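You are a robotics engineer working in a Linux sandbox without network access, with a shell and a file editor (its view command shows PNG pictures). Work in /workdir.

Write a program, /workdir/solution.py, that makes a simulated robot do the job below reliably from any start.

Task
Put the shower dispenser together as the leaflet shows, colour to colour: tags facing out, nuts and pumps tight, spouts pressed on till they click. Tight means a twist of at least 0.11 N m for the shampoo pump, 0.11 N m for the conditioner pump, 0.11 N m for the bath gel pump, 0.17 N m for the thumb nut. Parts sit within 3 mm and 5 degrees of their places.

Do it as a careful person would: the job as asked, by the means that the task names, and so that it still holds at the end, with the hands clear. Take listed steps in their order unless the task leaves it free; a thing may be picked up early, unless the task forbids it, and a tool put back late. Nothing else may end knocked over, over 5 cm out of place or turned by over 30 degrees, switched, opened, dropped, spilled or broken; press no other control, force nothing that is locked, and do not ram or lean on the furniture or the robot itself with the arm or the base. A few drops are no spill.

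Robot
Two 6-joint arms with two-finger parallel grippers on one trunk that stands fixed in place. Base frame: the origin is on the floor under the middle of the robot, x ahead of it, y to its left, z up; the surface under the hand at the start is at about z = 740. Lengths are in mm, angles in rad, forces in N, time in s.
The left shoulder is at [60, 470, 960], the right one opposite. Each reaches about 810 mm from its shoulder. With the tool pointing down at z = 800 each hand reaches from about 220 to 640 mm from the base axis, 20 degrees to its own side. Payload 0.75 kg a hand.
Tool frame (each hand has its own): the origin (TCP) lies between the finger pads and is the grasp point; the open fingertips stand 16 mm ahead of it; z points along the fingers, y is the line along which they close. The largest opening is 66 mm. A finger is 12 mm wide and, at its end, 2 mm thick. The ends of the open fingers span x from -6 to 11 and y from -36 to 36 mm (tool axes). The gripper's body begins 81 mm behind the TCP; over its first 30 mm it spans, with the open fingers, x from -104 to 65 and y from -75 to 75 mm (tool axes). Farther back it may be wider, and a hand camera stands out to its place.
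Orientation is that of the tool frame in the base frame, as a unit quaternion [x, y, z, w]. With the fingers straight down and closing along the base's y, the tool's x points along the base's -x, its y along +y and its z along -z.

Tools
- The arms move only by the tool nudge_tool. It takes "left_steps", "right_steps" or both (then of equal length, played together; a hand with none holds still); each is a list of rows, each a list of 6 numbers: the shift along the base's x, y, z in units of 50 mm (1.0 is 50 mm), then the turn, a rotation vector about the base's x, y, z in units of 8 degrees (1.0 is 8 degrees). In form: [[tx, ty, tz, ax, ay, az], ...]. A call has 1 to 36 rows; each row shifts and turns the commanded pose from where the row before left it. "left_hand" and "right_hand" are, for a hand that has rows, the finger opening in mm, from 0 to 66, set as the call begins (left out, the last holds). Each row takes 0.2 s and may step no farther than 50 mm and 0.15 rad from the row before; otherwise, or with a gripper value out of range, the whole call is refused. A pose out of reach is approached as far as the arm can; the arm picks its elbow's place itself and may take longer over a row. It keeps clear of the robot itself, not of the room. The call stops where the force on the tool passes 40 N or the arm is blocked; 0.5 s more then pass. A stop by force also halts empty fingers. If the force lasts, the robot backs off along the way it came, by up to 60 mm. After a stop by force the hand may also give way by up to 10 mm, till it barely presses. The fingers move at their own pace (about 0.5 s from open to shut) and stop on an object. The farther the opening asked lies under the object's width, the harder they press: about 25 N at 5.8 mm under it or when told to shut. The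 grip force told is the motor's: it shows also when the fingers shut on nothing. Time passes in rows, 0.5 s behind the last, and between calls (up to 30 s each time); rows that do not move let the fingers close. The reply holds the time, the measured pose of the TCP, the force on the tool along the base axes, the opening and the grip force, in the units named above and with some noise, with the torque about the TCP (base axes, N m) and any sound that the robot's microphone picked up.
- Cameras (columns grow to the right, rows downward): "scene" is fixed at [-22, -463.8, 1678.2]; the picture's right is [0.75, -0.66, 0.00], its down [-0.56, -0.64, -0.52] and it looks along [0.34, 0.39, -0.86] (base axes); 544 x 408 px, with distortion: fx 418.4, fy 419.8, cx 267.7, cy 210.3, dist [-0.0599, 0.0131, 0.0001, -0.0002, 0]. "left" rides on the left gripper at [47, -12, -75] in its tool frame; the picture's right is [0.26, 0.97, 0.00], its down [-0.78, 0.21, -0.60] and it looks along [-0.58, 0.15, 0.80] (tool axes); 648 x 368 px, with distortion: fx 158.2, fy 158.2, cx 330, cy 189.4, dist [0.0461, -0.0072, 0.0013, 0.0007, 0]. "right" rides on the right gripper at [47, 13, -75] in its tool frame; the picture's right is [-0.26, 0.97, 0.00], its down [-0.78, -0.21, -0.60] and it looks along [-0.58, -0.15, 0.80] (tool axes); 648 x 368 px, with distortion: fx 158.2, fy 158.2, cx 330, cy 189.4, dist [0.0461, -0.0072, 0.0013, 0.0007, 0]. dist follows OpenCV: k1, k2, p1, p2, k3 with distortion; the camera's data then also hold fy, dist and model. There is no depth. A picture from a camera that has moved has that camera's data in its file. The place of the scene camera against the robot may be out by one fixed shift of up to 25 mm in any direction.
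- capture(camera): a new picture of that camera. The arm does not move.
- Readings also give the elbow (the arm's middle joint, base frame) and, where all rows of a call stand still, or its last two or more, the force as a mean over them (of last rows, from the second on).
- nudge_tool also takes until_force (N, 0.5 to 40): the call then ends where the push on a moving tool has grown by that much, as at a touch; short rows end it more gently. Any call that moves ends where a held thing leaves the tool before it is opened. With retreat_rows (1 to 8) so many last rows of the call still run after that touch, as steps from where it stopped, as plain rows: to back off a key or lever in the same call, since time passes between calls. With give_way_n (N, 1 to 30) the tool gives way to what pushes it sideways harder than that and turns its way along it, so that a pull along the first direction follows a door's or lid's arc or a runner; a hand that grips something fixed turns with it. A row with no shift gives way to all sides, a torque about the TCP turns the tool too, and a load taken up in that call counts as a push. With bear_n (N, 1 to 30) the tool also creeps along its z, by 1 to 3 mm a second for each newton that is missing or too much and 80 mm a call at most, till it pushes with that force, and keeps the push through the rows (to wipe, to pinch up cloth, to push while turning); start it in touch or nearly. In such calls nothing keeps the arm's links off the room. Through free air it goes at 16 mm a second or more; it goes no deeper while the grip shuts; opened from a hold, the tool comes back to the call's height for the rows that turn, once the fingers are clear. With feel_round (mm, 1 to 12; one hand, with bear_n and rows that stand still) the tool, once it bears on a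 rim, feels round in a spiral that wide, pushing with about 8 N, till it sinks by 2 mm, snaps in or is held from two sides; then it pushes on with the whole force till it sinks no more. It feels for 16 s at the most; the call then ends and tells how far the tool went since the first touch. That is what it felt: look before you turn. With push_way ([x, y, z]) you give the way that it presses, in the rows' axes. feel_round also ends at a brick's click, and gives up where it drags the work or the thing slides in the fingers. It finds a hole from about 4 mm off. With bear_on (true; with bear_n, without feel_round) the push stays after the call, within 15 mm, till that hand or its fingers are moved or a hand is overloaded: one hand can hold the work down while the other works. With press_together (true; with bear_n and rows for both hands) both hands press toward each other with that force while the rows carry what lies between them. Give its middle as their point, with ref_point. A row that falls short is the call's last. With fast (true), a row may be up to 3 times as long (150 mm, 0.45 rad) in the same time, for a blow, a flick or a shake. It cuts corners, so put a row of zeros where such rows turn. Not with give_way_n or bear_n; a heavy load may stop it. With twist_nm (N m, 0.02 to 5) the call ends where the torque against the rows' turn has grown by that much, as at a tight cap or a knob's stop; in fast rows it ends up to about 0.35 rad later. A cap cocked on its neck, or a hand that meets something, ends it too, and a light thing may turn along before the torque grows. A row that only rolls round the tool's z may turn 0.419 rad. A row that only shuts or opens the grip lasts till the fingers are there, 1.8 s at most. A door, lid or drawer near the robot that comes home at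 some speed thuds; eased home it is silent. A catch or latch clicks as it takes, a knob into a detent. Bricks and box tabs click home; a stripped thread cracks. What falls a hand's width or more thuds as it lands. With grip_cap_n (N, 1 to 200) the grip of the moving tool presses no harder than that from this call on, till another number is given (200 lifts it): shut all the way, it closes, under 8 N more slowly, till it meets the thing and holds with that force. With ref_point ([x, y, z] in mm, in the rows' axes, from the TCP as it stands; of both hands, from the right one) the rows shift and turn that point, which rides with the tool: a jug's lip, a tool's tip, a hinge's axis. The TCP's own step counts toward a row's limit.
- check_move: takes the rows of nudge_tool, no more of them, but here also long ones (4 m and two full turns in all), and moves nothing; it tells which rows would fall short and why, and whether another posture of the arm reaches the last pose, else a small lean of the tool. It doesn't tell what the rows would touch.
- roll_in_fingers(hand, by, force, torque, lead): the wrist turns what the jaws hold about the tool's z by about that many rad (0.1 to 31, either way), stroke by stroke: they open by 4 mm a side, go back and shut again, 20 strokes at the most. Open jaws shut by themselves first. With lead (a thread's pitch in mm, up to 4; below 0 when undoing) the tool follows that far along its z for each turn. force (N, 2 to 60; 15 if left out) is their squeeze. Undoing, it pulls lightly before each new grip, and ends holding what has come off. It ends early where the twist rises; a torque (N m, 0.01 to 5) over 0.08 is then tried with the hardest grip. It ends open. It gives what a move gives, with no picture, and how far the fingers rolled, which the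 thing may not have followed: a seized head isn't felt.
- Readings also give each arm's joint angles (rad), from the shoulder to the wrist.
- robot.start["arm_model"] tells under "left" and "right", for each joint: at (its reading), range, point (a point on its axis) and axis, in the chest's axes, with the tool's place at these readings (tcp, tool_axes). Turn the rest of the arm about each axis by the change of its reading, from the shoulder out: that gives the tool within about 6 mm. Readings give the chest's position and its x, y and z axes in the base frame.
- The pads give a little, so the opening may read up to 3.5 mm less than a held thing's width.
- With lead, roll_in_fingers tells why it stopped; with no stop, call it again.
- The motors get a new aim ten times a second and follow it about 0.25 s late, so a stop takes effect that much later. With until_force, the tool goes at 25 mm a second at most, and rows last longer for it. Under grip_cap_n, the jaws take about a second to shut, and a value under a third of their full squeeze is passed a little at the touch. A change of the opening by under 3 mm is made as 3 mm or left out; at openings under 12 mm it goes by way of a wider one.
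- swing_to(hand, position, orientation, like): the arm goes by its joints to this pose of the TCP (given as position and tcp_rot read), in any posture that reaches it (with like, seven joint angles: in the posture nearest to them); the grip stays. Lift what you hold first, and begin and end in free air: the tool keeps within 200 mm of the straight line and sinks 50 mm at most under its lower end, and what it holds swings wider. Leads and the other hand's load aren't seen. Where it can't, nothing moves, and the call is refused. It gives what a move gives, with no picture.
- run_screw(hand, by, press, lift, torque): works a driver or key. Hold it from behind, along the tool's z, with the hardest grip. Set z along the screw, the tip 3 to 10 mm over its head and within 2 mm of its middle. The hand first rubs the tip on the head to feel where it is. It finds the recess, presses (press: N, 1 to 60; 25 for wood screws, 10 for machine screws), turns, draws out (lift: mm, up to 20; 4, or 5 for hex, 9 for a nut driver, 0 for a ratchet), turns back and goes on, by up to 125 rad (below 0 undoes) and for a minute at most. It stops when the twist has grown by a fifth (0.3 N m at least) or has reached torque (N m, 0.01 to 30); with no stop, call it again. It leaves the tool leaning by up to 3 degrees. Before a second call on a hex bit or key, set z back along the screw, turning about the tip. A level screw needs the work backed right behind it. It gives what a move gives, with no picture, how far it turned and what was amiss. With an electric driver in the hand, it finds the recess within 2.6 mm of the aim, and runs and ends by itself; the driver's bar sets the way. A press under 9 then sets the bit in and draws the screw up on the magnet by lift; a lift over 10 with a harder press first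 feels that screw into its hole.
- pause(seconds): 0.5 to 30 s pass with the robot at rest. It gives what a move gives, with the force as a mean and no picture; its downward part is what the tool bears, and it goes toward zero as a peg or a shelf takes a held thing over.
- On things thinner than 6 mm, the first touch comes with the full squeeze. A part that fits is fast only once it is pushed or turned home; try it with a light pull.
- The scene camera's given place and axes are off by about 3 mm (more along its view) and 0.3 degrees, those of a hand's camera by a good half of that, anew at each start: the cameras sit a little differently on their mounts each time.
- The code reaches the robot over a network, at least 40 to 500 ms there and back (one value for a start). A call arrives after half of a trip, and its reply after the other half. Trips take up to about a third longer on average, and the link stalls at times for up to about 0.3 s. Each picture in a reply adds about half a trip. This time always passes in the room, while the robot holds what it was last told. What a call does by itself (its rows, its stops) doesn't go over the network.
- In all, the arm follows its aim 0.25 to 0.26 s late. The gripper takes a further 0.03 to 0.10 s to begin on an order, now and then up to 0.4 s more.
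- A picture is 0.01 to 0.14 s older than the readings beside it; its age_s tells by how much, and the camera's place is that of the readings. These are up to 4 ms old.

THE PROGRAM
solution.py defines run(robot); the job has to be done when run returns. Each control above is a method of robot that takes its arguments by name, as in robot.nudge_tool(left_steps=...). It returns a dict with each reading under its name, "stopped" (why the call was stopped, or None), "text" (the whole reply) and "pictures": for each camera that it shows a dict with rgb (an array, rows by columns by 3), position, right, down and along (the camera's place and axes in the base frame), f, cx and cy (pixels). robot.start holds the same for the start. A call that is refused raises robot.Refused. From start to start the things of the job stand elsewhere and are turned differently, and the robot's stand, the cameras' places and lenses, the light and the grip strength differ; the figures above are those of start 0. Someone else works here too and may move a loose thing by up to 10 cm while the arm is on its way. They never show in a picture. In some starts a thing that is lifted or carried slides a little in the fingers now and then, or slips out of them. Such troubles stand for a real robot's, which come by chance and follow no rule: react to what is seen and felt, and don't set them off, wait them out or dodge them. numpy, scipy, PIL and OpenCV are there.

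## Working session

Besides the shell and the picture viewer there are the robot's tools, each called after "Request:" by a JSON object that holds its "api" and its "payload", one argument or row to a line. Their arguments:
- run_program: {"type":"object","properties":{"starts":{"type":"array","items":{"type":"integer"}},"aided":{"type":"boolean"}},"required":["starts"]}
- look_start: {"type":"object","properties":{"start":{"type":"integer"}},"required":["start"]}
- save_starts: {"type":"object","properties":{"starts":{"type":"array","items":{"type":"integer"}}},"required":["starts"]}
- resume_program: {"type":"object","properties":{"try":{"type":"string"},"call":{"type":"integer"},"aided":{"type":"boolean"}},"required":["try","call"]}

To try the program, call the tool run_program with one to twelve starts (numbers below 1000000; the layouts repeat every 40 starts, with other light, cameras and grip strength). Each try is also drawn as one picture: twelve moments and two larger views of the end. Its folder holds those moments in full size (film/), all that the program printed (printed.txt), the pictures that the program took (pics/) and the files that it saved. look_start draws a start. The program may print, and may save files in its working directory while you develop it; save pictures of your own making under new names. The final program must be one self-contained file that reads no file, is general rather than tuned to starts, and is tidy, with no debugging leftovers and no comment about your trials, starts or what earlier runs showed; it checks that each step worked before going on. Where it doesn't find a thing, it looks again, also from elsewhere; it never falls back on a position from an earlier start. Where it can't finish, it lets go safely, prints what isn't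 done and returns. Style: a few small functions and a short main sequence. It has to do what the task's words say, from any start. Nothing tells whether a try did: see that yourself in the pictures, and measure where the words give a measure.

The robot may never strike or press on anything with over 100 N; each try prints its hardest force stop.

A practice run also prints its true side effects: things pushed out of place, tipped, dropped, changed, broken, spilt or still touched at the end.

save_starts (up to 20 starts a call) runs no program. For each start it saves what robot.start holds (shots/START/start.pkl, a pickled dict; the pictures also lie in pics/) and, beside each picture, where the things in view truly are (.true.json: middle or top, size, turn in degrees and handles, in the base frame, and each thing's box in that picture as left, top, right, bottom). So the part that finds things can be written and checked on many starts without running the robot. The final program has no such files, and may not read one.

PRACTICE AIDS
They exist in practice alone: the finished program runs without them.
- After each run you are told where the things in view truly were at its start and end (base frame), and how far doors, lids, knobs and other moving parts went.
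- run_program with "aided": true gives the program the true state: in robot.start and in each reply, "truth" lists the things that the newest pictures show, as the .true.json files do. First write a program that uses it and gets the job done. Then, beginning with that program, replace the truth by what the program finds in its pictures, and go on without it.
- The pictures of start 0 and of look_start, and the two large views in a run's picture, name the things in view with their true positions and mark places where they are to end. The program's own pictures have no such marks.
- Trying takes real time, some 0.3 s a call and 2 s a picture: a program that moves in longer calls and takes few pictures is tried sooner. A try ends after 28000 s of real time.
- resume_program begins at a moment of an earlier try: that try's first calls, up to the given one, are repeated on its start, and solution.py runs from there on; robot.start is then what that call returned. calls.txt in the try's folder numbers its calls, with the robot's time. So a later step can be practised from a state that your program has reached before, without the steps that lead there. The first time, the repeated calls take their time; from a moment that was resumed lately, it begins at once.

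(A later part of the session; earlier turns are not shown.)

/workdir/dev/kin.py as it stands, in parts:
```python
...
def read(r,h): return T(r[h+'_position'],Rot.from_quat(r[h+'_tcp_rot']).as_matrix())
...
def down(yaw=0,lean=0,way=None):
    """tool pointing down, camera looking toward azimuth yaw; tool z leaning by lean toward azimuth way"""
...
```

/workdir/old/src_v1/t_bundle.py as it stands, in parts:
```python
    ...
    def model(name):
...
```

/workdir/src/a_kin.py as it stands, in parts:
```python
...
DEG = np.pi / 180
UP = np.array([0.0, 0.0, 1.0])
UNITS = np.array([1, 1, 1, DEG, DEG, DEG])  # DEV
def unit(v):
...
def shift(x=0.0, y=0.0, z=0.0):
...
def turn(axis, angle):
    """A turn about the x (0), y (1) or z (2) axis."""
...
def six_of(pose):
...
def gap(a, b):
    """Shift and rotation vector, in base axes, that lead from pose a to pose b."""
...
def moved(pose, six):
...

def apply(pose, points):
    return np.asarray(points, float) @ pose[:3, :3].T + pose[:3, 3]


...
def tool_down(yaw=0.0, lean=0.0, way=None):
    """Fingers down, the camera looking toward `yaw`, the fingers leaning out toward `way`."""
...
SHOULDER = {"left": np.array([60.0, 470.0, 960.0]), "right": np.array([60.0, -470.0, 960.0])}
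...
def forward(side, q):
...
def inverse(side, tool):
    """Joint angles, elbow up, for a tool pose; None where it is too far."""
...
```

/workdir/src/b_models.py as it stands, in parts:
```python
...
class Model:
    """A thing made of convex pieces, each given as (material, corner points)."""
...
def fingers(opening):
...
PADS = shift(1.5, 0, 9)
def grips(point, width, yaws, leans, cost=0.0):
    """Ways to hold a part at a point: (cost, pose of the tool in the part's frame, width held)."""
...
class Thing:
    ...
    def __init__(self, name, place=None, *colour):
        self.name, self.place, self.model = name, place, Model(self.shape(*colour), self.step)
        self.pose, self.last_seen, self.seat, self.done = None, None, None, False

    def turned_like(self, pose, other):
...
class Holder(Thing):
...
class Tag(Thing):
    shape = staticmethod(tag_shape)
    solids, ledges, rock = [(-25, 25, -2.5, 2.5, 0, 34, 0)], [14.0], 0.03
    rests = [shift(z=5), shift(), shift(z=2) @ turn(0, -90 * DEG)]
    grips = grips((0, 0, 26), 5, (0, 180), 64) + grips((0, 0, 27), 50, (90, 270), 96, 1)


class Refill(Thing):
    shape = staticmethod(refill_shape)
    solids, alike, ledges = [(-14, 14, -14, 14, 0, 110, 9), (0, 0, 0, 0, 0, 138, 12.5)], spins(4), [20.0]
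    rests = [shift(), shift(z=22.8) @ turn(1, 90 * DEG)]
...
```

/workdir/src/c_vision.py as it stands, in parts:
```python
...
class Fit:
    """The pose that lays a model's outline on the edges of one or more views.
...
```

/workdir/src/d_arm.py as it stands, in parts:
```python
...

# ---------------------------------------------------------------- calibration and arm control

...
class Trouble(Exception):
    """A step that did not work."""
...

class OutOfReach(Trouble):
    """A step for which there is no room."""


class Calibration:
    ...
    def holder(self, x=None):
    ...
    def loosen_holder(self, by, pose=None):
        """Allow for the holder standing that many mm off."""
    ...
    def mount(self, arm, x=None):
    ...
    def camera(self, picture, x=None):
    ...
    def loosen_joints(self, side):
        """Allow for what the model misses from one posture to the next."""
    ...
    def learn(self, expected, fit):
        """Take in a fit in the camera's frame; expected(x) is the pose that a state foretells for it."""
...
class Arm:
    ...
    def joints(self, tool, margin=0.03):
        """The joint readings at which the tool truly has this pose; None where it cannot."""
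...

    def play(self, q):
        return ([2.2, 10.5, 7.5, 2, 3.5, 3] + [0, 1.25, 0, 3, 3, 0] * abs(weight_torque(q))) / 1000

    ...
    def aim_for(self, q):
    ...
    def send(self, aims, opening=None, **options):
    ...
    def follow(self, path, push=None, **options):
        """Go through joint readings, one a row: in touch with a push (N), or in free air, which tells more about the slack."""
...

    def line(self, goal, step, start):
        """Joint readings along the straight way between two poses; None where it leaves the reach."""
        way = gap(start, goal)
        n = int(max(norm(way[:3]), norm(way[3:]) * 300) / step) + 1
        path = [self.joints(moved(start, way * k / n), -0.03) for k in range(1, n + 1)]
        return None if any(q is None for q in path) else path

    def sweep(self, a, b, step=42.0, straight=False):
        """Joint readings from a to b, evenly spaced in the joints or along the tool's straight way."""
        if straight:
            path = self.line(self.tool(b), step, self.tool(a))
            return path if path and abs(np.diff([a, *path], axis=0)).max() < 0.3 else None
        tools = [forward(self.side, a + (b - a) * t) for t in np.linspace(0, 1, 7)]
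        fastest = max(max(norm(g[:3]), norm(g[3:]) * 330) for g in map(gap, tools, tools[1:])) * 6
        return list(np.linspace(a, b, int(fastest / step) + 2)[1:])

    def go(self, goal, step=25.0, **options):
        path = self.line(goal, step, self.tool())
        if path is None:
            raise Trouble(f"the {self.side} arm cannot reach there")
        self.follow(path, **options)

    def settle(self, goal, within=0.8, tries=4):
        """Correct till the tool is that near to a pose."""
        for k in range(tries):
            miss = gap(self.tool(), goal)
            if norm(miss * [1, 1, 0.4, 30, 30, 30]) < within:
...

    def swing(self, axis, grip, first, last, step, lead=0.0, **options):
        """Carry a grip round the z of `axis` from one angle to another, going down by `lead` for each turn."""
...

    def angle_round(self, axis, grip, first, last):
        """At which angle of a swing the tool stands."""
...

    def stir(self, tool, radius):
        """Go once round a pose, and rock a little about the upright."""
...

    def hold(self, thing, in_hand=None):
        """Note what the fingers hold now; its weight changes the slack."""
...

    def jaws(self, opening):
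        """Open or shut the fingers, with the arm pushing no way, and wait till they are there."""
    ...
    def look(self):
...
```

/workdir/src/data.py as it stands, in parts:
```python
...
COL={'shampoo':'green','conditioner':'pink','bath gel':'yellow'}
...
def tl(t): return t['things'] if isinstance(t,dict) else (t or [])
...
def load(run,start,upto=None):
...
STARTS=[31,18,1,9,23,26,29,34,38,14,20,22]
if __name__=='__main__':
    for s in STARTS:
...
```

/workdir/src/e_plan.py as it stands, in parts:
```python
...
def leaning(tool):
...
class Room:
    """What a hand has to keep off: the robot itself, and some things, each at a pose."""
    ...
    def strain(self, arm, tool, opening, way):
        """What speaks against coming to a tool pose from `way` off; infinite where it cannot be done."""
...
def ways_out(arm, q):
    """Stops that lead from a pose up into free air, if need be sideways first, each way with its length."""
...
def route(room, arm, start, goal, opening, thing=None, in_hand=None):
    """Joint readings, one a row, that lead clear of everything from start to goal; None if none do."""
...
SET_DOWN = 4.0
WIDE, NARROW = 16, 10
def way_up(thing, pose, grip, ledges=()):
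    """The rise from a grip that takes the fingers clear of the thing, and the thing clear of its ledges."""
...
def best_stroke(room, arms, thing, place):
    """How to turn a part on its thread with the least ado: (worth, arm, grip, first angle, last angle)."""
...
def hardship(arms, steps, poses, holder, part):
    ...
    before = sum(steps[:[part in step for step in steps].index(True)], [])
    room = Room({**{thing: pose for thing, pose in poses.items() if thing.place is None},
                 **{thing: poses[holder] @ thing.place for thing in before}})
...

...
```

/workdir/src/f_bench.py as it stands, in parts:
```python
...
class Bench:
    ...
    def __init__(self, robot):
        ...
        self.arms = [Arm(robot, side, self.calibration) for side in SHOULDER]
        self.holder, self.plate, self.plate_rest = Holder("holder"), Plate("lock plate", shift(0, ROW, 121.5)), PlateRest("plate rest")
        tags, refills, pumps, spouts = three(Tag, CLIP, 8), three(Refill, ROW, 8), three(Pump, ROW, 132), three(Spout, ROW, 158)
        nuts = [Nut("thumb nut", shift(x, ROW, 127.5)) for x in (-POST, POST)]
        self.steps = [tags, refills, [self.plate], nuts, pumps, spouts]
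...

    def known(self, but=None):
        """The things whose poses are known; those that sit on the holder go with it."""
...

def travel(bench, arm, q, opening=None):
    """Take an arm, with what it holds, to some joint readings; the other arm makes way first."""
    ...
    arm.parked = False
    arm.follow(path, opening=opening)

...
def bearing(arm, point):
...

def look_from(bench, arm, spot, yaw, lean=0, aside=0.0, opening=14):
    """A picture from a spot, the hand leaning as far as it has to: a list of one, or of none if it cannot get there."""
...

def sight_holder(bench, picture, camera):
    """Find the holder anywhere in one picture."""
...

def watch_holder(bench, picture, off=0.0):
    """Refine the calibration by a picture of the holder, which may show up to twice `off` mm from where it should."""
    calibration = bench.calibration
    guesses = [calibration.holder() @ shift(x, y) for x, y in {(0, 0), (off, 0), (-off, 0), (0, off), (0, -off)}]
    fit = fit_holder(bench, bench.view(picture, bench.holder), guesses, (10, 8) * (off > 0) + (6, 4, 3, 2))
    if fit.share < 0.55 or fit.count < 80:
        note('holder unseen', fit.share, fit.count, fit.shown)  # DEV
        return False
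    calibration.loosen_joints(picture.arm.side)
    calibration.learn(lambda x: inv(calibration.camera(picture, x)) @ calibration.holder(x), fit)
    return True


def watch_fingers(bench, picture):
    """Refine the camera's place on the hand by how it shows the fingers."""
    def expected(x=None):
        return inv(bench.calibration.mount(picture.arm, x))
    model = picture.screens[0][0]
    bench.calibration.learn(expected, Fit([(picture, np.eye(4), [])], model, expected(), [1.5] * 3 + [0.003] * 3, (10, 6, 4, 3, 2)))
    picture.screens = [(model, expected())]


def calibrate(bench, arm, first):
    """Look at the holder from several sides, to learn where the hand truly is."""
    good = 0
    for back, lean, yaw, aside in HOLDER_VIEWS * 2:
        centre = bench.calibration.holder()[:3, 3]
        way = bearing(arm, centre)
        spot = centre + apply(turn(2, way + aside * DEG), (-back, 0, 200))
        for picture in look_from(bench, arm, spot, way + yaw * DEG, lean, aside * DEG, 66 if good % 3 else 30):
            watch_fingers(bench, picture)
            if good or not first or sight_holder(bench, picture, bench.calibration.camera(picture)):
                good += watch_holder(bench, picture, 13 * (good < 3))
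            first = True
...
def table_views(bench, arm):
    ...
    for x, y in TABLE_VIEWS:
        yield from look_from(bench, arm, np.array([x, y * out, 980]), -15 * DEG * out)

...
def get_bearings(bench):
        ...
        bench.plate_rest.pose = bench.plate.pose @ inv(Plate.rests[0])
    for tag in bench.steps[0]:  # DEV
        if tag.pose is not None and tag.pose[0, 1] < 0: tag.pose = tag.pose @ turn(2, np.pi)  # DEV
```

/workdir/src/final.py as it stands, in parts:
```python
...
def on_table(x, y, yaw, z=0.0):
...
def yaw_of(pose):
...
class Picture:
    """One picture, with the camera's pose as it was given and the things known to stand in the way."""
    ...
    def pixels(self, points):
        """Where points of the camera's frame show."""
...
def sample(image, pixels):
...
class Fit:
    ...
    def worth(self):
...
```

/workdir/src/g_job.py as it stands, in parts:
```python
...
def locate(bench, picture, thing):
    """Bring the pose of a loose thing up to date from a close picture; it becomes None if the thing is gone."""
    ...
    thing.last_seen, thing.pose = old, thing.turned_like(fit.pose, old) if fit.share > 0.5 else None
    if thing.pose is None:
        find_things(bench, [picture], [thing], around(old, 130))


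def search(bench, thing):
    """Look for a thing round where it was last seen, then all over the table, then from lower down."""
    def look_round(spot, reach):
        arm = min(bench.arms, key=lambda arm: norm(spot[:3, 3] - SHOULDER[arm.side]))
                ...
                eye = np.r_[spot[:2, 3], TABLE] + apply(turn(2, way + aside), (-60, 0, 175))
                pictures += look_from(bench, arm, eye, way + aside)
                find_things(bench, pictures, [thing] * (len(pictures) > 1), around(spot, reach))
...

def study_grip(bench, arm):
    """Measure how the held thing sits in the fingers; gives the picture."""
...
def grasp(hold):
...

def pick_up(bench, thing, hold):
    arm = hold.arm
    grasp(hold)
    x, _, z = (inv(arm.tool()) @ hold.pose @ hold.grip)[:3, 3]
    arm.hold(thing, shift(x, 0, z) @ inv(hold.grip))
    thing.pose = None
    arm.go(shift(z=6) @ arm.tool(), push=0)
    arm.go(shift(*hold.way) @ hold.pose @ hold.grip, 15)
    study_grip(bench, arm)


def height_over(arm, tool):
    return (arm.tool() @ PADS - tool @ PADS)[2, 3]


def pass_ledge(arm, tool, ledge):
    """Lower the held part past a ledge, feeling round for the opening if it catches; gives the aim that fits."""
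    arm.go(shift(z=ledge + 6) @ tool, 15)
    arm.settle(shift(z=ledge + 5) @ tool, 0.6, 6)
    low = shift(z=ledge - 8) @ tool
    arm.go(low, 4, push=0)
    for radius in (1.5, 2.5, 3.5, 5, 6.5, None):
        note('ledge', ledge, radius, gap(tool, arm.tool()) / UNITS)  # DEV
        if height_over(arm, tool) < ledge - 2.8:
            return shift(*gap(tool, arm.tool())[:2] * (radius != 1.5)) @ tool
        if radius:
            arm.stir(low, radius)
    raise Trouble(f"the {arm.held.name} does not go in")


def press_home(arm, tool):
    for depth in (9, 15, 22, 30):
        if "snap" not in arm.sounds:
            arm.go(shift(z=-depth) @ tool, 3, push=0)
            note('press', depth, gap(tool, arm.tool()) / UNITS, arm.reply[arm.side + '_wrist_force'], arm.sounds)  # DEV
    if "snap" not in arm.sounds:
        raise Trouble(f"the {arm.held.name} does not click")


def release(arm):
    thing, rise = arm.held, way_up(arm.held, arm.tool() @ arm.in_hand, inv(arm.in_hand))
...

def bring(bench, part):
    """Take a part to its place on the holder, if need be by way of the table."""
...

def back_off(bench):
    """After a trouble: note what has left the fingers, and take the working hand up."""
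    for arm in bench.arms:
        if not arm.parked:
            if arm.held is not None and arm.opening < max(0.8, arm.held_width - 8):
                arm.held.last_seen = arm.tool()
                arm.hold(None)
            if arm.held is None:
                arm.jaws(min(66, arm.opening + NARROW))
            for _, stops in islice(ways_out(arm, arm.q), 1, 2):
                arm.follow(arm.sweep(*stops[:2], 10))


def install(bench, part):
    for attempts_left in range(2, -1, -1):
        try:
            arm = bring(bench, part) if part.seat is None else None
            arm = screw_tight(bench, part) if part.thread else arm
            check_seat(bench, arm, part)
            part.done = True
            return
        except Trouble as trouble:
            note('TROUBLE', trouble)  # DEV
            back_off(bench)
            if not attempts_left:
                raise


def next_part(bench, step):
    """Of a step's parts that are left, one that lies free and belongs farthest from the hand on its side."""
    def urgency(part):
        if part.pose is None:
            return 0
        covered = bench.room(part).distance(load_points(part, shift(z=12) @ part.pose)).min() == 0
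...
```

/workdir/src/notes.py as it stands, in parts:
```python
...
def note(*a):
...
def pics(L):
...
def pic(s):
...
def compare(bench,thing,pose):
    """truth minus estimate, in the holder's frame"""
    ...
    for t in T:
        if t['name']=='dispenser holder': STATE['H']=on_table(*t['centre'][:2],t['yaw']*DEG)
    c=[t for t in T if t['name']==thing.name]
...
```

```bash
cd /workdir/src; python3 - <<'E'
def sub(f,a,b,n=1):
    s=open(f).read();assert a in s,(f,a);open(f,'w').write(s.replace(a,b))
def between(f,a,b,new):
    s=open(f).read();i=s.index(a);j=s.index(b,i+1) if b else len(s);open(f,'w').write(s[:i]+new+s[j:])
import inspect
open('ed.py','w').write('''def sub(f,a,b):
    s=open(f).read();assert a in s,(f,a);open(f,'w').write(s.replace(a,b))
def between(f,a,b,new):
    s=open(f).read();i=s.index(a);j=s.index(b,i+1) if b else len(s);open(f,'w').write(s[:i]+new+s[j:])
''')
between('d_arm.py','    def stir(','    def hold(','''    def stir(self, tool, radius, push):
        """Slide once round a pose with a downward push, and rock a little about the upright."""
        angles = np.linspace(0, 2.4 * np.pi, 11)
        cos, sin = radius * np.cos(angles), radius * np.sin(angles)
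        path = self.path([moved(tool, [x, y, 0, 0, 0, x * y / radius / 100]) for x, y in zip(cos, sin)] + [tool])
        self.follow(path, np.c_[np.r_[-sin, 0], np.r_[cos, 0], np.zeros(12)] * 0.1 - push * UP)

''')
between('d_arm.py','    def swing(','    def angle_round(','''    def swing(self, axis, grip, first, last, step, **options):
        """Carry a grip round the z of `axis` from one angle to another."""
        path, aims = self.path([axis @ turn(2, a) @ grip for a in np.linspace(first, last, int(abs(last - first) / step) + 2)]), []
        for a, b in zip(path, path[1:]):
            self.heading = np.clip((b - a) / step / 0.02, -1, 1)
            aims.append(self.aim_for(b))
        self.send(aims, **options)

''')
sub('d_arm.py','    def play(self, q):','''    def path(self, tools):
        path = [self.joints(tool, -0.03) for tool in tools]
        if any(q is None for q in path):
            raise Trouble(f"the {self.side} arm cannot reach there")
        return path

    def play(self, q):''')
between('d_arm.py','    def line(','    def settle(','''    def sweep(self, a, b, step=42.0, straight=False):
        """Joint readings from a to b, evenly spaced in the joints or along the tool's straight way."""
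        if straight:
            path = [self.joints(tool, -0.03) for tool in line(self.tool(a), self.tool(b), step)]
            return None if any(q is None for q in path) or abs(np.diff([a, *path], axis=0)).max() > 0.3 else path
        tools = [forward(self.side, a + (b - a) * t) for t in np.linspace(0, 1, 7)]
        fastest = max(max(norm(g[:3]), norm(g[3:]) * 330) for g in map(gap, tools, tools[1:])) * 6
        return list(np.linspace(a, b, int(fastest / step) + 2)[1:])

    def go(self, goal, step=25.0, push=None):
        """Go straight to a pose; with a push (N), bear down with that much at the end."""
        path = self.path(line(self.tool(), goal, step))
        self.follow(path, None if push is None else np.linspace(0, -push * UP, len(path) + 1)[1:])

''')
sub('a_kin.py','def apply(','''def line(start, goal, step):
    way = gap(start, goal)
    n = int(max(norm(way[:3]), norm(way[3:]) * 300) / step) + 1
    return [moved(start, way * k / n) for k in range(1, n + 1)]


def apply(''')
sub('b_models.py','''grips((0, 0, 27), 50, (90, 270), 96, 1)
''','''grips((0, 0, 27), 50, (90, 270), 96, 1)
    flips = [np.eye(4)] + [shift(z=16.75) @ turn(axis, np.pi) @ shift(z=-16.75) for axis in range(3)]

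    def turned_like(self, pose, other):
        return min((pose @ flip for flip in self.flips), key=lambda pose: norm(gap(pose, other)[3:]))
''')
between('f_bench.py','def look_from(','def sight_holder(','''def look_from(bench, places, opening=14):
    """A picture from the first of some (arm, tool pose) that can be got to: a list of one, or of none."""
    room = bench.room()
    for arm, tool in places:
        if room.strain(arm, tool, opening, -10 * UP) < 4.5 and route(room, arm, arm.q, arm.joints(tool), opening):
            travel(bench, arm, arm.joints(tool), opening)
            return [arm.look()]
    return []


def stances(arm, spot, yaw, lean=0, aside=0.0):
    """Poses of a hand at a spot, leaning out more and more."""
    return [(arm, shift(*spot) @ tool_down(yaw, lean * DEG, bearing(arm, spot) + aside)) for lean in range(lean, 66, 8)]


def look_at(bench, point, normal):
    """A close picture of a point, from one of the two sides that a normal tells."""
    def cost(place):
        arm, tool = place
        sight = point - apply(tool, arm.mount[:3, 3])
        return norm(sight) / 40 + leaning(tool) + arm.parked + norm(point - SHOULDER[arm.side]) / 100 - 12 * min(abs(unit(sight) @ normal), 0.55) - sight[0] / 100
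    places = [(arm, shift(*point) @ tool_down(yaw * DEG, lean * DEG, bearing(arm, point)) @ shift(0.66 * far, 0, -far))
              for arm, far, yaw, lean in product(bench.arms, (65, 110, 170), range(0, 360, 20), (0, 15, 30, 45, 60))]
    return look_from(bench, sorted(places, key=cost), 66)


@lru_cache(1)
def joined(things):
    """One model of the holder and the parts on it."""
    return Model([(material, apply(thing.place, corners)) for thing in things for material, corners in thing.model.pieces], 2.5)


def fit_holder(bench, view, guesses, reaches=(10, 8, 6, 4, 3, 2)):
    """The holder's pose in the camera's frame, from the best of some guesses in the base frame."""
    picture, frame, screens = view
    fits = [Fit([(picture, np.eye(4), screens)], joined(bench.built()), frame @ guess, [10] * 3 + [0.06] * 3, reaches) for guess in guesses]
    return max(fits, key=Fit.worth)


''')
sub('f_bench.py','look_from(bench, arm, spot, way + yaw * DEG, lean, aside * DEG, 66','look_from(bench, stances(arm, spot, way + yaw * DEG, lean, aside * DEG), 66')
sub('f_bench.py','look_from(bench, arm, np.array([x, y * out, 980]), -15 * DEG * out)','look_from(bench, stances(arm, np.array([x, y * out, 980]), -15 * DEG * out))')
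sub('g_job.py','look_from(bench, arm, eye, way + aside)','look_from(bench, stances(arm, eye, way + aside))')
between('f_bench.py','    def known(','def travel(','''    def known(self, *but):
        """The things whose poses are known; those that sit on the holder go with it."""
        for thing in self.things:
            if thing.seat is not None:
                thing.pose = self.calibration.holder() @ thing.seat
        return [thing for thing in self.things if thing.pose is not None and thing not in but]

    def built(self):
        return self.holder, *(thing for thing in self.things if thing.done)

    def room(self, *but):
        return Room({thing: thing.pose for thing in self.known(*but)})

    def view(self, picture, *but):
        """A picture as a view of the base frame, with all that may hide a thing in it."""
        frame = inv(self.calibration.camera(picture))
        return picture, frame, picture.screens + [(thing.model, frame @ thing.pose) for thing in self.known(*but)]


''')
sub('f_bench.py','Holder("holder")','Holder("holder", np.eye(4))')
between('f_bench.py','def watch_holder(','def watch_fingers(','''def watch_holder(bench, picture, off=0.0):
    """Refine the calibration by a picture of the holder, which may show up to twice `off` mm from where it should.

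    Tells whether the holder was there; None if too little of it is in view.
    """
    calibration = bench.calibration
    guesses = [calibration.holder() @ shift(x, y) for x, y in {(0, 0), (off, 0), (-off, 0), (0, off), (0, -off)}]
    fit = fit_holder(bench, bench.view(picture, *bench.built()), guesses, (10, 8) * (off > 0) + (6, 4, 3, 2))
    if fit.worth() < 0.48:
        note('holder unseen', fit.share, fit.count, fit.shown)  # DEV
        return False if fit.shown > 100 else None
    calibration.loosen_joints(picture.arm.side)
    calibration.learn(lambda x: inv(calibration.camera(picture, x)) @ calibration.holder(x), fit)
    return True


def find_holder_again(bench):
    """Look where the holder has got to."""
    for normal in (UP, *np.eye(3)):
        for picture in look_at(bench, apply(bench.calibration.holder(), (0, -40, 130)), normal):
            bench.calibration.loosen_holder(20)
            if watch_holder(bench, picture, 13) or sight_holder(bench, picture, bench.calibration.camera(picture)) and watch_holder(bench, picture):
                return
    raise Trouble("the holder is not to be seen")


def check_holder(bench, picture):
    bench.calibration.loosen_holder(0.5)
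    if watch_holder(bench, picture) is False:
        raise Moved("the holder is not where it was")


''')
sub('d_arm.py','class OutOfReach(','''class Moved(Trouble):
    """The holder has been moved."""


class OutOfReach(''')
between('g_job.py','def study_grip(','# ------------','''def read_tag(bench, tag):
    """Look at a tag's face, and flip its pose the way that the print, or the lack of it, tells."""
    def ink(pose, z):
        face = np.stack(np.meshgrid(np.arange(-14, 15), -2, np.arange(z - 8, z + 9), indexing="ij"), -1)[:, 0]
        light = np.log(sample(picture.rgb, picture.pixels(apply(pose, face))).sum(2) + 20.0).mean(0)
        return max(min(light[k - 6:k].max(), light[k:k + 7].max()) - light[k] for k in range(6, 11))

    def match(pose):
        seen = inv(bench.calibration.camera(picture)) @ pose
        printed = ink(seen, 17.5) - 0.08
        note('ink', inv(seen)[1, 3], ink(seen, 17.5), ink(seen, 27), ink(seen, 7))  # DEV
        return (inv(seen)[1, 3] < 0) * printed * (1 + ink(seen, 27) - ink(seen, 7)) + 0.001 * pose[:3, 0] @ before[:3, 0]

    before = tag.pose if tag.last_seen is None else tag.last_seen
    for picture in look_at(bench, apply(tag.pose, tag.model.centre), tag.pose[:3, 1]):
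        locate(bench, picture, tag)
        if tag.pose is not None:
            tag.pose = max((tag.pose @ flip for flip in tag.flips if (tag.pose @ flip)[2, 2] > -0.8), key=match)


def study_grip(bench, arm):
    """Measure how the held thing sits in the fingers; gives the picture."""
    picture, thing = arm.look(), arm.held
    view = [(picture, inv(bench.calibration.mount(arm)), None)]
    fit = Fit(view, thing.model, arm.in_hand, [1.2, 0.4, 1.0, 0.015, 0.03, 0.025], about=PADS)
    for swings, spread, gain in (([0], [3, 0.5, 3, 0.015, 0.03, 0.03], 0.05), ([0, 0.2, -0.2], [4, 0.6, 4, 0.04, 0.2, 0.06], 0.12)):
        if fit.share < 0.75:
            guesses = [shift(*-slid * arm.tool()[2, :3]) @ PADS @ turn(1, swung) @ inv(PADS) @ arm.in_hand for slid, swung in product((0, 5), swings)]
            looser = max((Fit(view, thing.model, guess, spread, (10, 7, 4, 3, 2), PADS) for guess in guesses), key=Fit.worth)
            fit = looser if looser.worth() > fit.worth() + gain else fit
    note('in hand', thing.name, fit.share, fit.count, six_of(inv(PADS) @ fit.pose @ inv(arm.in_hand) @ PADS) / UNITS)  # DEV
    if fit.share > 0.45:
        arm.in_hand = thing.turned_like(fit.pose, arm.in_hand)
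    picture.screens.append((thing.model, view[0][1] @ arm.in_hand))
    return picture


def check_seat(bench, arm, part):
    """Make sure by a picture that a part sits where it has been put."""
    def seated(picture):
        watch_holder(bench, picture)
        fit = Fit([bench.view(picture, part)], part.model, part.pose, [1.5, 1.5, 1, 0.02, 0.02, 0.04])
        miss = six_of(inv(part.pose) @ part.turned_like(fit.pose, part.pose))
        note('seat', part.name, fit.share, fit.count, miss / UNITS, compare(bench, part, part.pose))  # DEV
        return fit.share > 0.4 and norm(miss[:3]) < 4.5 and norm(miss[3:]) < 6 * DEG

    if not seated(arm.look()):
        views = (picture for normal in part.pose.T[1:3, :3] for picture in look_at(bench, apply(part.pose, part.model.centre), normal))
        if not any(map(seated, views)):
            part.last_seen, part.pose, part.seat = part.pose, None, None
            raise Trouble(f"the {part.name} does not sit right")


''')
between('g_job.py','def pick_up(','def bring(','''def pick_up(bench, thing, hold):
    arm = hold.arm
    grasp(hold)
    x, _, z = (inv(arm.tool()) @ hold.pose @ hold.grip)[:3, 3]
    arm.hold(thing, shift(x, 0, z) @ inv(hold.grip))
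    thing.pose = None
    arm.go(shift(*hold.way) @ hold.pose @ hold.grip, 12)
    study_grip(bench, arm)


def height_over(arm, tool):
    return (arm.tool() @ PADS - tool @ PADS)[2, 3]


def pass_ledge(arm, tool, ledge):
    """Lower the held part past a ledge, feeling round for the opening if it catches; gives the aim that fits."""
    arm.go(shift(z=ledge + 5) @ tool, 15)
    arm.settle(shift(z=ledge + 4.5) @ tool, 0.7)
    low = shift(z=ledge - 3.5) @ tool
    arm.go(low, 3, 2)
    for radius in (1.5, 2.5, 3.5, 4.5, 6, None):
        note('ledge', ledge, radius, gap(tool, arm.tool()) / UNITS)  # DEV
        if height_over(arm, tool) < ledge - 2.8:
            return shift(*gap(tool, arm.tool())[:2] * (radius != 1.5)) @ tool
        if radius:
            arm.stir(low, radius, 2)
    raise Trouble(f"the {arm.held.name} does not go in")


def press_home(arm, tool):
    for push in (12, 20, 28, 34):
        if "snap" not in arm.sounds:
            arm.follow(arm.path([tool] * 2), -push * UP)
            note('press', push, gap(tool, arm.tool()) / UNITS, arm.reply[arm.side + '_wrist_force'], arm.sounds)  # DEV
    if "snap" not in arm.sounds:
        raise Trouble(f"the {arm.held.name} does not click")


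def release(arm):
    thing, rise = arm.held, way_up(arm.held, arm.tool() @ arm.in_hand, inv(arm.in_hand))
    thing.pose = arm.tool() @ arm.in_hand
    arm.hold(None)
    arm.jaws(min(66, arm.opening + 1.5 + NARROW))
    arm.go(shift(*rise) @ arm.tool(), 15)


def put_in(bench, arm, goal):
    """Put the held part on the holder and let go of it once it is down."""
    part, seat = arm.held, inv(bench.calibration.holder()) @ goal
    travel(bench, arm, arm.joints(shift(*way_up(part, goal, inv(arm.in_hand), part.ledges)) @ goal @ inv(arm.in_hand)))
    check_holder(bench, study_grip(bench, arm))
    note('hover', compare(bench, part, arm.tool() @ arm.in_hand))  # DEV
    tool, arm.sounds = bench.calibration.holder() @ seat @ inv(arm.in_hand), ""
    for ledge in part.ledges:
        tool = pass_ledge(arm, tool, ledge)
    arm.go(shift(z=-1.5) @ tool, 4, 2)
    note('down', gap(tool, arm.tool()) / UNITS)  # DEV
    if height_over(arm, tool) > 3:
        arm.stir(shift(z=-1.5) @ tool, 2, 5)
    if isinstance(part, Spout):
        press_home(arm, tool)
    elif height_over(arm, tool) > 3.5:
        raise Trouble(f"the {part.name} does not go down")
    part.seat, part.turned = seat, 0.0
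    release(arm)
    note('placed', compare(bench, part, bench.calibration.holder() @ seat))  # DEV


def put_down(bench, arm, spot):
    """Set the held thing down on the table."""
    tool = shift(z=-SET_DOWN) @ spot @ inv(arm.in_hand)
    travel(bench, arm, arm.joints(shift(*way_up(arm.held, spot, inv(arm.in_hand))) @ tool))
    arm.go(shift(z=7) @ tool, 15)
    arm.go(shift(z=-2) @ tool, 3, 2)
    note('set down', gap(tool, arm.tool()) / UNITS)  # DEV
    release(arm)


def stroke(arm, axis, grip, first, last, part, slowly):
    """Grip a part anew and turn it, fast while it is far from the thread's end; tells whether the twist stopped it."""
    arm.swing(axis, grip, arm.angle_round(axis, grip, first, last), first, 0.4)
    arm.settle(axis @ turn(2, first) @ grip, 1.8)
    arm.jaws(0)
    if abs(arm.opening + 1 - part.hold[1]) > 3.5:
        raise Trouble(f"the {part.name} is not between the fingers")
    span, step = (0.9, 0.04) if slowly else (first - last, 0.4) if part.turned + first - last < part.whole_turn() - 1.2 else (5, 0.14)
    try:
        arm.swing(shift(z=-1.5) @ axis, grip, first, max(last, first - span), step, twist_nm=part.twists[slowly])
    except Stopped:
        if "torque" not in arm.reply["stopped"]:
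            raise
    turned, tight = first - arm.angle_round(axis, grip, first, last), bool(arm.reply["stopped"])
    note('stroke', turned, tight, arm.opening, gap(axis @ turn(2, first - turned) @ grip, arm.tool())[:5] / UNITS[:5], arm.reply[arm.side + '_moment'], arm.sounds)  # DEV
    part.turned += max(turned, 0.1)
    arm.jaws(part.hold[1] + NARROW)
    return tight


def screw_tight(bench, part):
    """Run a part down its thread till the twist grows, then tighten it slowly."""
    worth, *choice = best_stroke(bench.room(part), bench.arms, part, bench.calibration.holder() @ part.place)
    if not worth:
        raise OutOfReach(f"no hand can turn the {part.name}")
    arm, grip, first, last = choice
    note('screw', arm.side, leaning(grip) / 1.2 / DEG, first - last)  # DEV
    travel(bench, arm, arm.joints(shift(z=40) @ bench.calibration.holder() @ part.place @ turn(2, first) @ grip), part.hold[1] + NARROW)
    check_holder(bench, arm.look())
    axis, stops = bench.calibration.holder() @ part.place, 0
    arm.go(axis @ turn(2, first) @ grip, 12)
    while stops < 2 or stops < 5 and part.turned < part.whole_turn() - 2:
        stops = stops + 1 if stroke(arm, axis, grip, first, last, part, stops > 0) else 0
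        if part.turned > 1.3 * part.whole_turn() + 8:
            raise Trouble(f"the {part.name} does not get tight")
    note('screwed', part.turned / 2 / np.pi, compare(bench, part, bench.calibration.holder() @ part.place))  # DEV
    part.seat = part.place
    arm.go(shift(z=45) @ arm.tool(), 15)


''')
between('g_job.py','def back_off(','def next_part(','''def back_off(bench):
    """After a trouble: note what has left the fingers, and take the working hand up."""
    for arm in bench.arms:
        if not arm.parked:
            if arm.held is not None and ("left the tool" in str(arm.reply["stopped"]) or arm.opening < max(0.8, arm.held_width - 8)):
                arm.held.last_seen = arm.tool() @ arm.in_hand
                arm.hold(None)
            if arm.held is None:
                arm.jaws(min(66, arm.opening + NARROW))
            for _, stops in islice(ways_out(arm, arm.q), 1, 2):
                arm.follow(arm.sweep(*stops[:2], 10))


def install(bench, part):
    for attempts_left in range(3, -1, -1):
        try:
            arm = bring(bench, part) if part.seat is None else None
            if part.thread:
                screw_tight(bench, part)
            elif not isinstance(part, Spout):
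                check_seat(bench, arm, part)
            part.done = True
            return
        except Trouble as trouble:
            note('TROUBLE', trouble)  # DEV
            back_off(bench)
            if not attempts_left:
                raise
            if isinstance(trouble, Moved):
                find_holder_again(bench)


''')
sub('b_models.py','''self.pose, self.last_seen, self.seat, self.done = None, None, None, False
''','''self.pose, self.last_seen, self.seat, self.turned, self.done = None, None, None, 0.0, False

    def whole_turn(self):
        return 2 * np.pi * self.thread / self.pitch
''')
sub('f_bench.py','''    arm.follow(path, opening=opening)''','''    arm.follow(path, opening=opening if arm.held is None else None)''')
sub('f_bench.py','route(room, arm, arm.q, arm.joints(tool), opening):','route(room, arm, arm.q, arm.joints(tool), opening, arm.held, arm.in_hand):')
sub('e_plan.py','if thing.place is None}','if thing.place is None or thing is holder}')
E
cat > t_lm.py <<'E'
from data import *
import g_job,time
from g_job import *
S=notes.pics(notes.load(33,3))
cks=[55,82,106,129,160,183,205,256,332,421,484,551,614,651,678,999]
for a,e in zip(cks,cks[1:]):
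    b,_=pickle.load(open(f'../runs/033_start3/ck_{a}.pkl','rb'));b.holder.place=np.eye(4)
    for k,s in [(k,s) for k,s in enumerate(S) if a<s['n']<=e][2:]:
        p=Picture(notes.pic(s));p.arm=[a for a in b.arms if a.side==s['cam']][0];p.q=inverse(s['cam'],p.given@inv(p.arm.mount))
        p.screens=[(fingers(round(s['r'][s['cam']+'_gripper_width'])),inv(b.calibration.mount(p.arm)))]
        o=[]
        for m in (b.holder.model,joined(b.built())):
            t=time.time();_,F,sc=b.view(p,*(b.built() if o else [b.holder]));f=Fit([(p,np.eye(4),sc)],m,F@b.calibration.holder(),[10]*3+[.06]*3);o+=[f.share,f.count,(gap(b.calibration.holder()@shift(z=130),inv(F)@f.pose@shift(z=130))/UNITS).round(1)[:3],time.time()-t]
        note(k,*o)
E
export OMP_NUM_THREADS=1 OPENBLAS_NUM_THREADS=1; python3 t_lm.py
```

```text
28 0.87 399 [ 1.1  0.1 -0.8] 0.08 0.87 399 [ 1.1  0.1 -0.8] 0.07
29 0.88 391 [ 1.3  0.2 -0.7] 0.09 0.88 391 [ 1.3  0.2 -0.7] 0.07
32 0.96 411 [ 0.5 -0.5  0.4] 0.08 0.96 411 [ 0.5 -0.5  0.4] 0.09
33 0.92 496 [ 0.6 -0.6  0.4] 0.08 0.89 526 [ 0.6 -0.6  0.4] 0.08
36 0.91 494 [ 0.2 -0.6 -0.4] 0.08 0.91 494 [ 0.2 -0.6 -0.4] 0.08
37 0.91 600 [ 0.1 -0.4 -0.3] 0.08 0.85 645 [ 0.  -0.4 -0.3] 0.08
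40 0.26 83 [-0.2 -0.6  1. ] 0.07 0.29 98 [ 1.  -1.  -0.1] 0.08
41 0.41 132 [-0.7 -0.5  1.6] 0.07 0.43 148 [ 0.6 -0.8  0. ] 0.08
44 0.70 326 [-0.4  1.3 -0.1] 0.07 0.69 421 [-0.5  0.7 -0. ] 0.10
45 0.71 336 [-0.3  1.1  0. ] 0.07 0.72 446 [-0.4  0.5 -0. ] 0.10
48 0.48 251 [-1.3 -0.4  0.2] 0.08 0.45 355 [ 0.1 -0.3 -0.4] 0.11
49 0.68 363 [ 0.2 -0.5  0. ] 0.08 0.66 559 [ 0.1 -0.7  0. ] 0.11
52 0.98 50 [-1.4  4.3  2.7] 0.06 0.98 50 [-1.4  4.3  2.7] 0.11
53 0.72 196 [-2.8  1.7  1.8] 0.07 0.75 437 [-0.3  0.3 -0.2] 0.13
54 0.88 198 [-2.6  0.9  0.1] 0.07 0.85 238 [-2.2  1.1  0.2] 0.12
55 0.81 129 [-1.3  1.7  0.5] 0.06 0.76 161 [-1.   1.4  0.3] 0.13
56 0.44 140 [-1.1  0.1  0.3] 0.08 0.23 171 [-1.4 -0.2  0.7] 0.12
57 0.56 169 [-2.7  1.8  0.1] 0.07 0.37 274 [-1.6  0.8 -1.4] 0.14
60 0.83 237 [ 2.8  0.1 -1.9] 0.09 0.71 394 [ 0.5 -0.3 -0.5] 0.19
61 0.93 200 [ 0.8  0.9 -0.3] 0.08 0.77 481 [ 0.9 -0.2  0. ] 0.23
62 0.87 269 [ 0.3  0.7 -0.9] 0.09 0.74 596 [ 0.5  0.1 -0.9] 0.19
65 0.90 43 [ 0.2 -0.5  0.2] 0.08 0.78 171 [ 1.  -1.5  0.3] 0.21
66 0.86 85 [-1.  -1.3  0.1] 0.08 0.68 182 [-1.3  0.4  1.2] 0.18
67 0.87 91 [-1.9  0.   0.6] 0.07 0.67 178 [-1.1 -0.9 -0.4] 0.19
70 0.00 0 [ 0.  0. -0.] 0.02 0.00 0 [ 0.  0. -0.] 0.05
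71 0.89 93 [-0.3  0.2  1.5] 0.08 0.61 209 [-0.1 -1.1  1.7] 0.22
72 0.88 90 [-0.5  0.2  1.8] 0.07 0.62 223 [-0.5 -1.8  1.1] 0.21
75 0.91 248 [1.6 0.3 0.2] 0.09 0.72 492 [1.  2.2 2.1] 0.28
76 0.96 276 [-0.4  0.3  1.6] 0.10 0.73 564 [-0.7  0.8  2.2] 0.27
77 0.94 276 [-0.3  0.4  1.4] 0.08 0.72 563 [-0.7  0.4  1.9] 0.25
80 0.93 237 [ 2.4 -0.5 -1.2] 0.08 0.73 434 [-0.2 -0.6  0.8] 0.33
81 0.94 236 [ 0.1  0.2 -0.4] 0.09 0.67 525 [-0.5  0.4  0.4] 0.31
82 0.96 254 [-0.1  0.1 -0.6] 0.09 0.67 546 [-0.4  0.1  0.6] 0.31
85 0.69 108 [0.4 2.3 0.7] 0.08 0.55 259 [-0.7  0.6  1.9] 0.39
86 0.78 138 [0.4 0.9 0.8] 0.08 0.57 284 [-0.1  1.8  1.8] 0.33
89 0.86 358 [ 1.1 -0.3 -1.1] 0.09 0.69 795 [-1.  -0.4  0.7] 0.39
90 0.88 350 [-0.1 -0.1 -0.7] 0.10 0.69 797 [-1.  -0.2  0.3] 0.41
93 0.68 105 [-0.1  0.6  0.1] 0.08 0.54 213 [0.  1.5 0.2] 0.45
94 0.77 108 [ 0.2  1.4 -0.8] 0.08 0.50 194 [-0.6  2.2  0.5] 0.42
```

```bash
cd /workdir/src; python3 - <<'E'
from ed import *
sub('f_bench.py','if fit.worth() < 0.48:','if fit.worth() < (0.48 if off else 0.4):')
sub('f_bench.py','return False if fit.shown > 100 else None','return False if fit.shown > 100 and fit.share < 0.33 else None')
between('f_bench.py','    for tag in bench.steps[0]:  # DEV',None,'')
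sub('g_job.py','''        if thing.pose is None:
            search(bench, thing)
        put = choose''','''        if thing.pose is None:
            search(bench, thing)
        if isinstance(thing, Tag):
            read_tag(bench, thing)
        if thing.pose is None:
            continue
        put = choose''')
E
cat > sm.py <<'E'
# sm.py RUN [-v]: one line a start, and its troubles
from data import *
import glob,re,os
PL={'tag':(CLIP,25),'refill':(ROW,77),'plate':(ROW,124.3),'nut':(ROW,133.2),'pump':(ROW,95),'spout':(ROW-13,168)}
def final(L):
    T={};N=[]
    for l in L:
        ts=tl(l['r'].get('truth'))
        for t in ts:
            if t['name']=='dispenser holder': H=on_table(*t['centre'][:2],t['yaw']*DEG);T.setdefault('H0',H);T['H']=H
        for t in ts:
            if 'H' in T and t['name'].split()[-1] in PL:
                c=apply(inv(T['H']),t['centre']);k=t['name']
                if k=='thumb nut':
                    if c[2]<100: continue
                    k=('L' if c[0]<0 else 'R')+' nut'
                T[k]=(c,(t['yaw']-yaw_of(T['H'])/DEG+180)%360-180,t['tilt'])
    out=[]
    for k in [f'{p} {n}' for n in('tag','refill','pump','spout') for p in COL]+['lock plate','L nut','R nut']:
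        n=k.split()[-1];p=k[:-len(n)-1];x=BAY[COL[p]] if p in COL else {'lock':0,'L':-POST,'R':POST}[p]
        if k not in T: out.append(f'{p[0]}{n}?');continue
        c,y,t=T[k];d=c-(x,*PL[n]);m={'refill':90,'plate':180,'nut':1e-3,'pump':1e-3}.get(n,360);y=(y+m/2)%m-m/2
        if norm(d)>25: out.append(f'{p[0]}{n}!')
        elif norm(d)>2.6 or abs(y)>2.5 or t>2.5: out.append(f'{p[0]}{n}({d[0]:.0f},{d[1]:.0f},{d[2]:.0f};{y:.0f},{t})')
    if 'H' in T:
        g=gap(T['H0'],T['H'])/UNITS
        if norm(g)>4: out.append(f'H({g[0]:.0f},{g[1]:.0f};{g[5]:.0f})')
    return out
if __name__=='__main__':
  for d in sorted(glob.glob(f'/workdir/runs/{int(sys.argv[1]):03d}_start*'),key=lambda d:int(d.split('start')[-1])):
    s=int(d.split('start')[-1]);N=open(d+'/notes.txt').read().split('\n');L=notes.load(sys.argv[1],s);t=max(l['r'].get('time',0) for l in L)
    f=final(L);bad=sum(x[-1] in'!?' for x in f)
    print(f'#{s}/{s%40} t{t:.0f} n{len(L)} stirs',sum('ledge' in l and ' 1.50 [' not in l for l in N),*([f'{bad} missing'] if bad>3 else []),*[x for x in f if bad<=3 or x[-1] not in '!?'])
    part=''
    for k,l in enumerate(N):
        if '=====' in l: part=l.split('===== ')[1].split(' real')[0]
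        if 'TROUBLE' in l or 'END' in l or 'Error' in l: print('    ',part+':',re.sub(r'the (left|right) arm was stopped: stopped|; the commanded.*|TROUBLE ','',l)[:130],*(x.strip()[:90] for x in N[k-3:k] if 'Error' in l and 'File' in x))
    p=open(d+'/printed.txt').read().strip() if os.path.exists(d+'/printed.txt') else ''
    if p: print('     >>',p[:90])
E
python3 sm.py 33; echo '{}' > cfg.json
```

```text
#3/3 t1450 n712 stirs 32 sspout(-1,1,0;-4,0) bspout(-1,-1,0;-3,0)
     lock plate: [218 t360 p51]  in row 5 (left hand): the held thing left the tool
```

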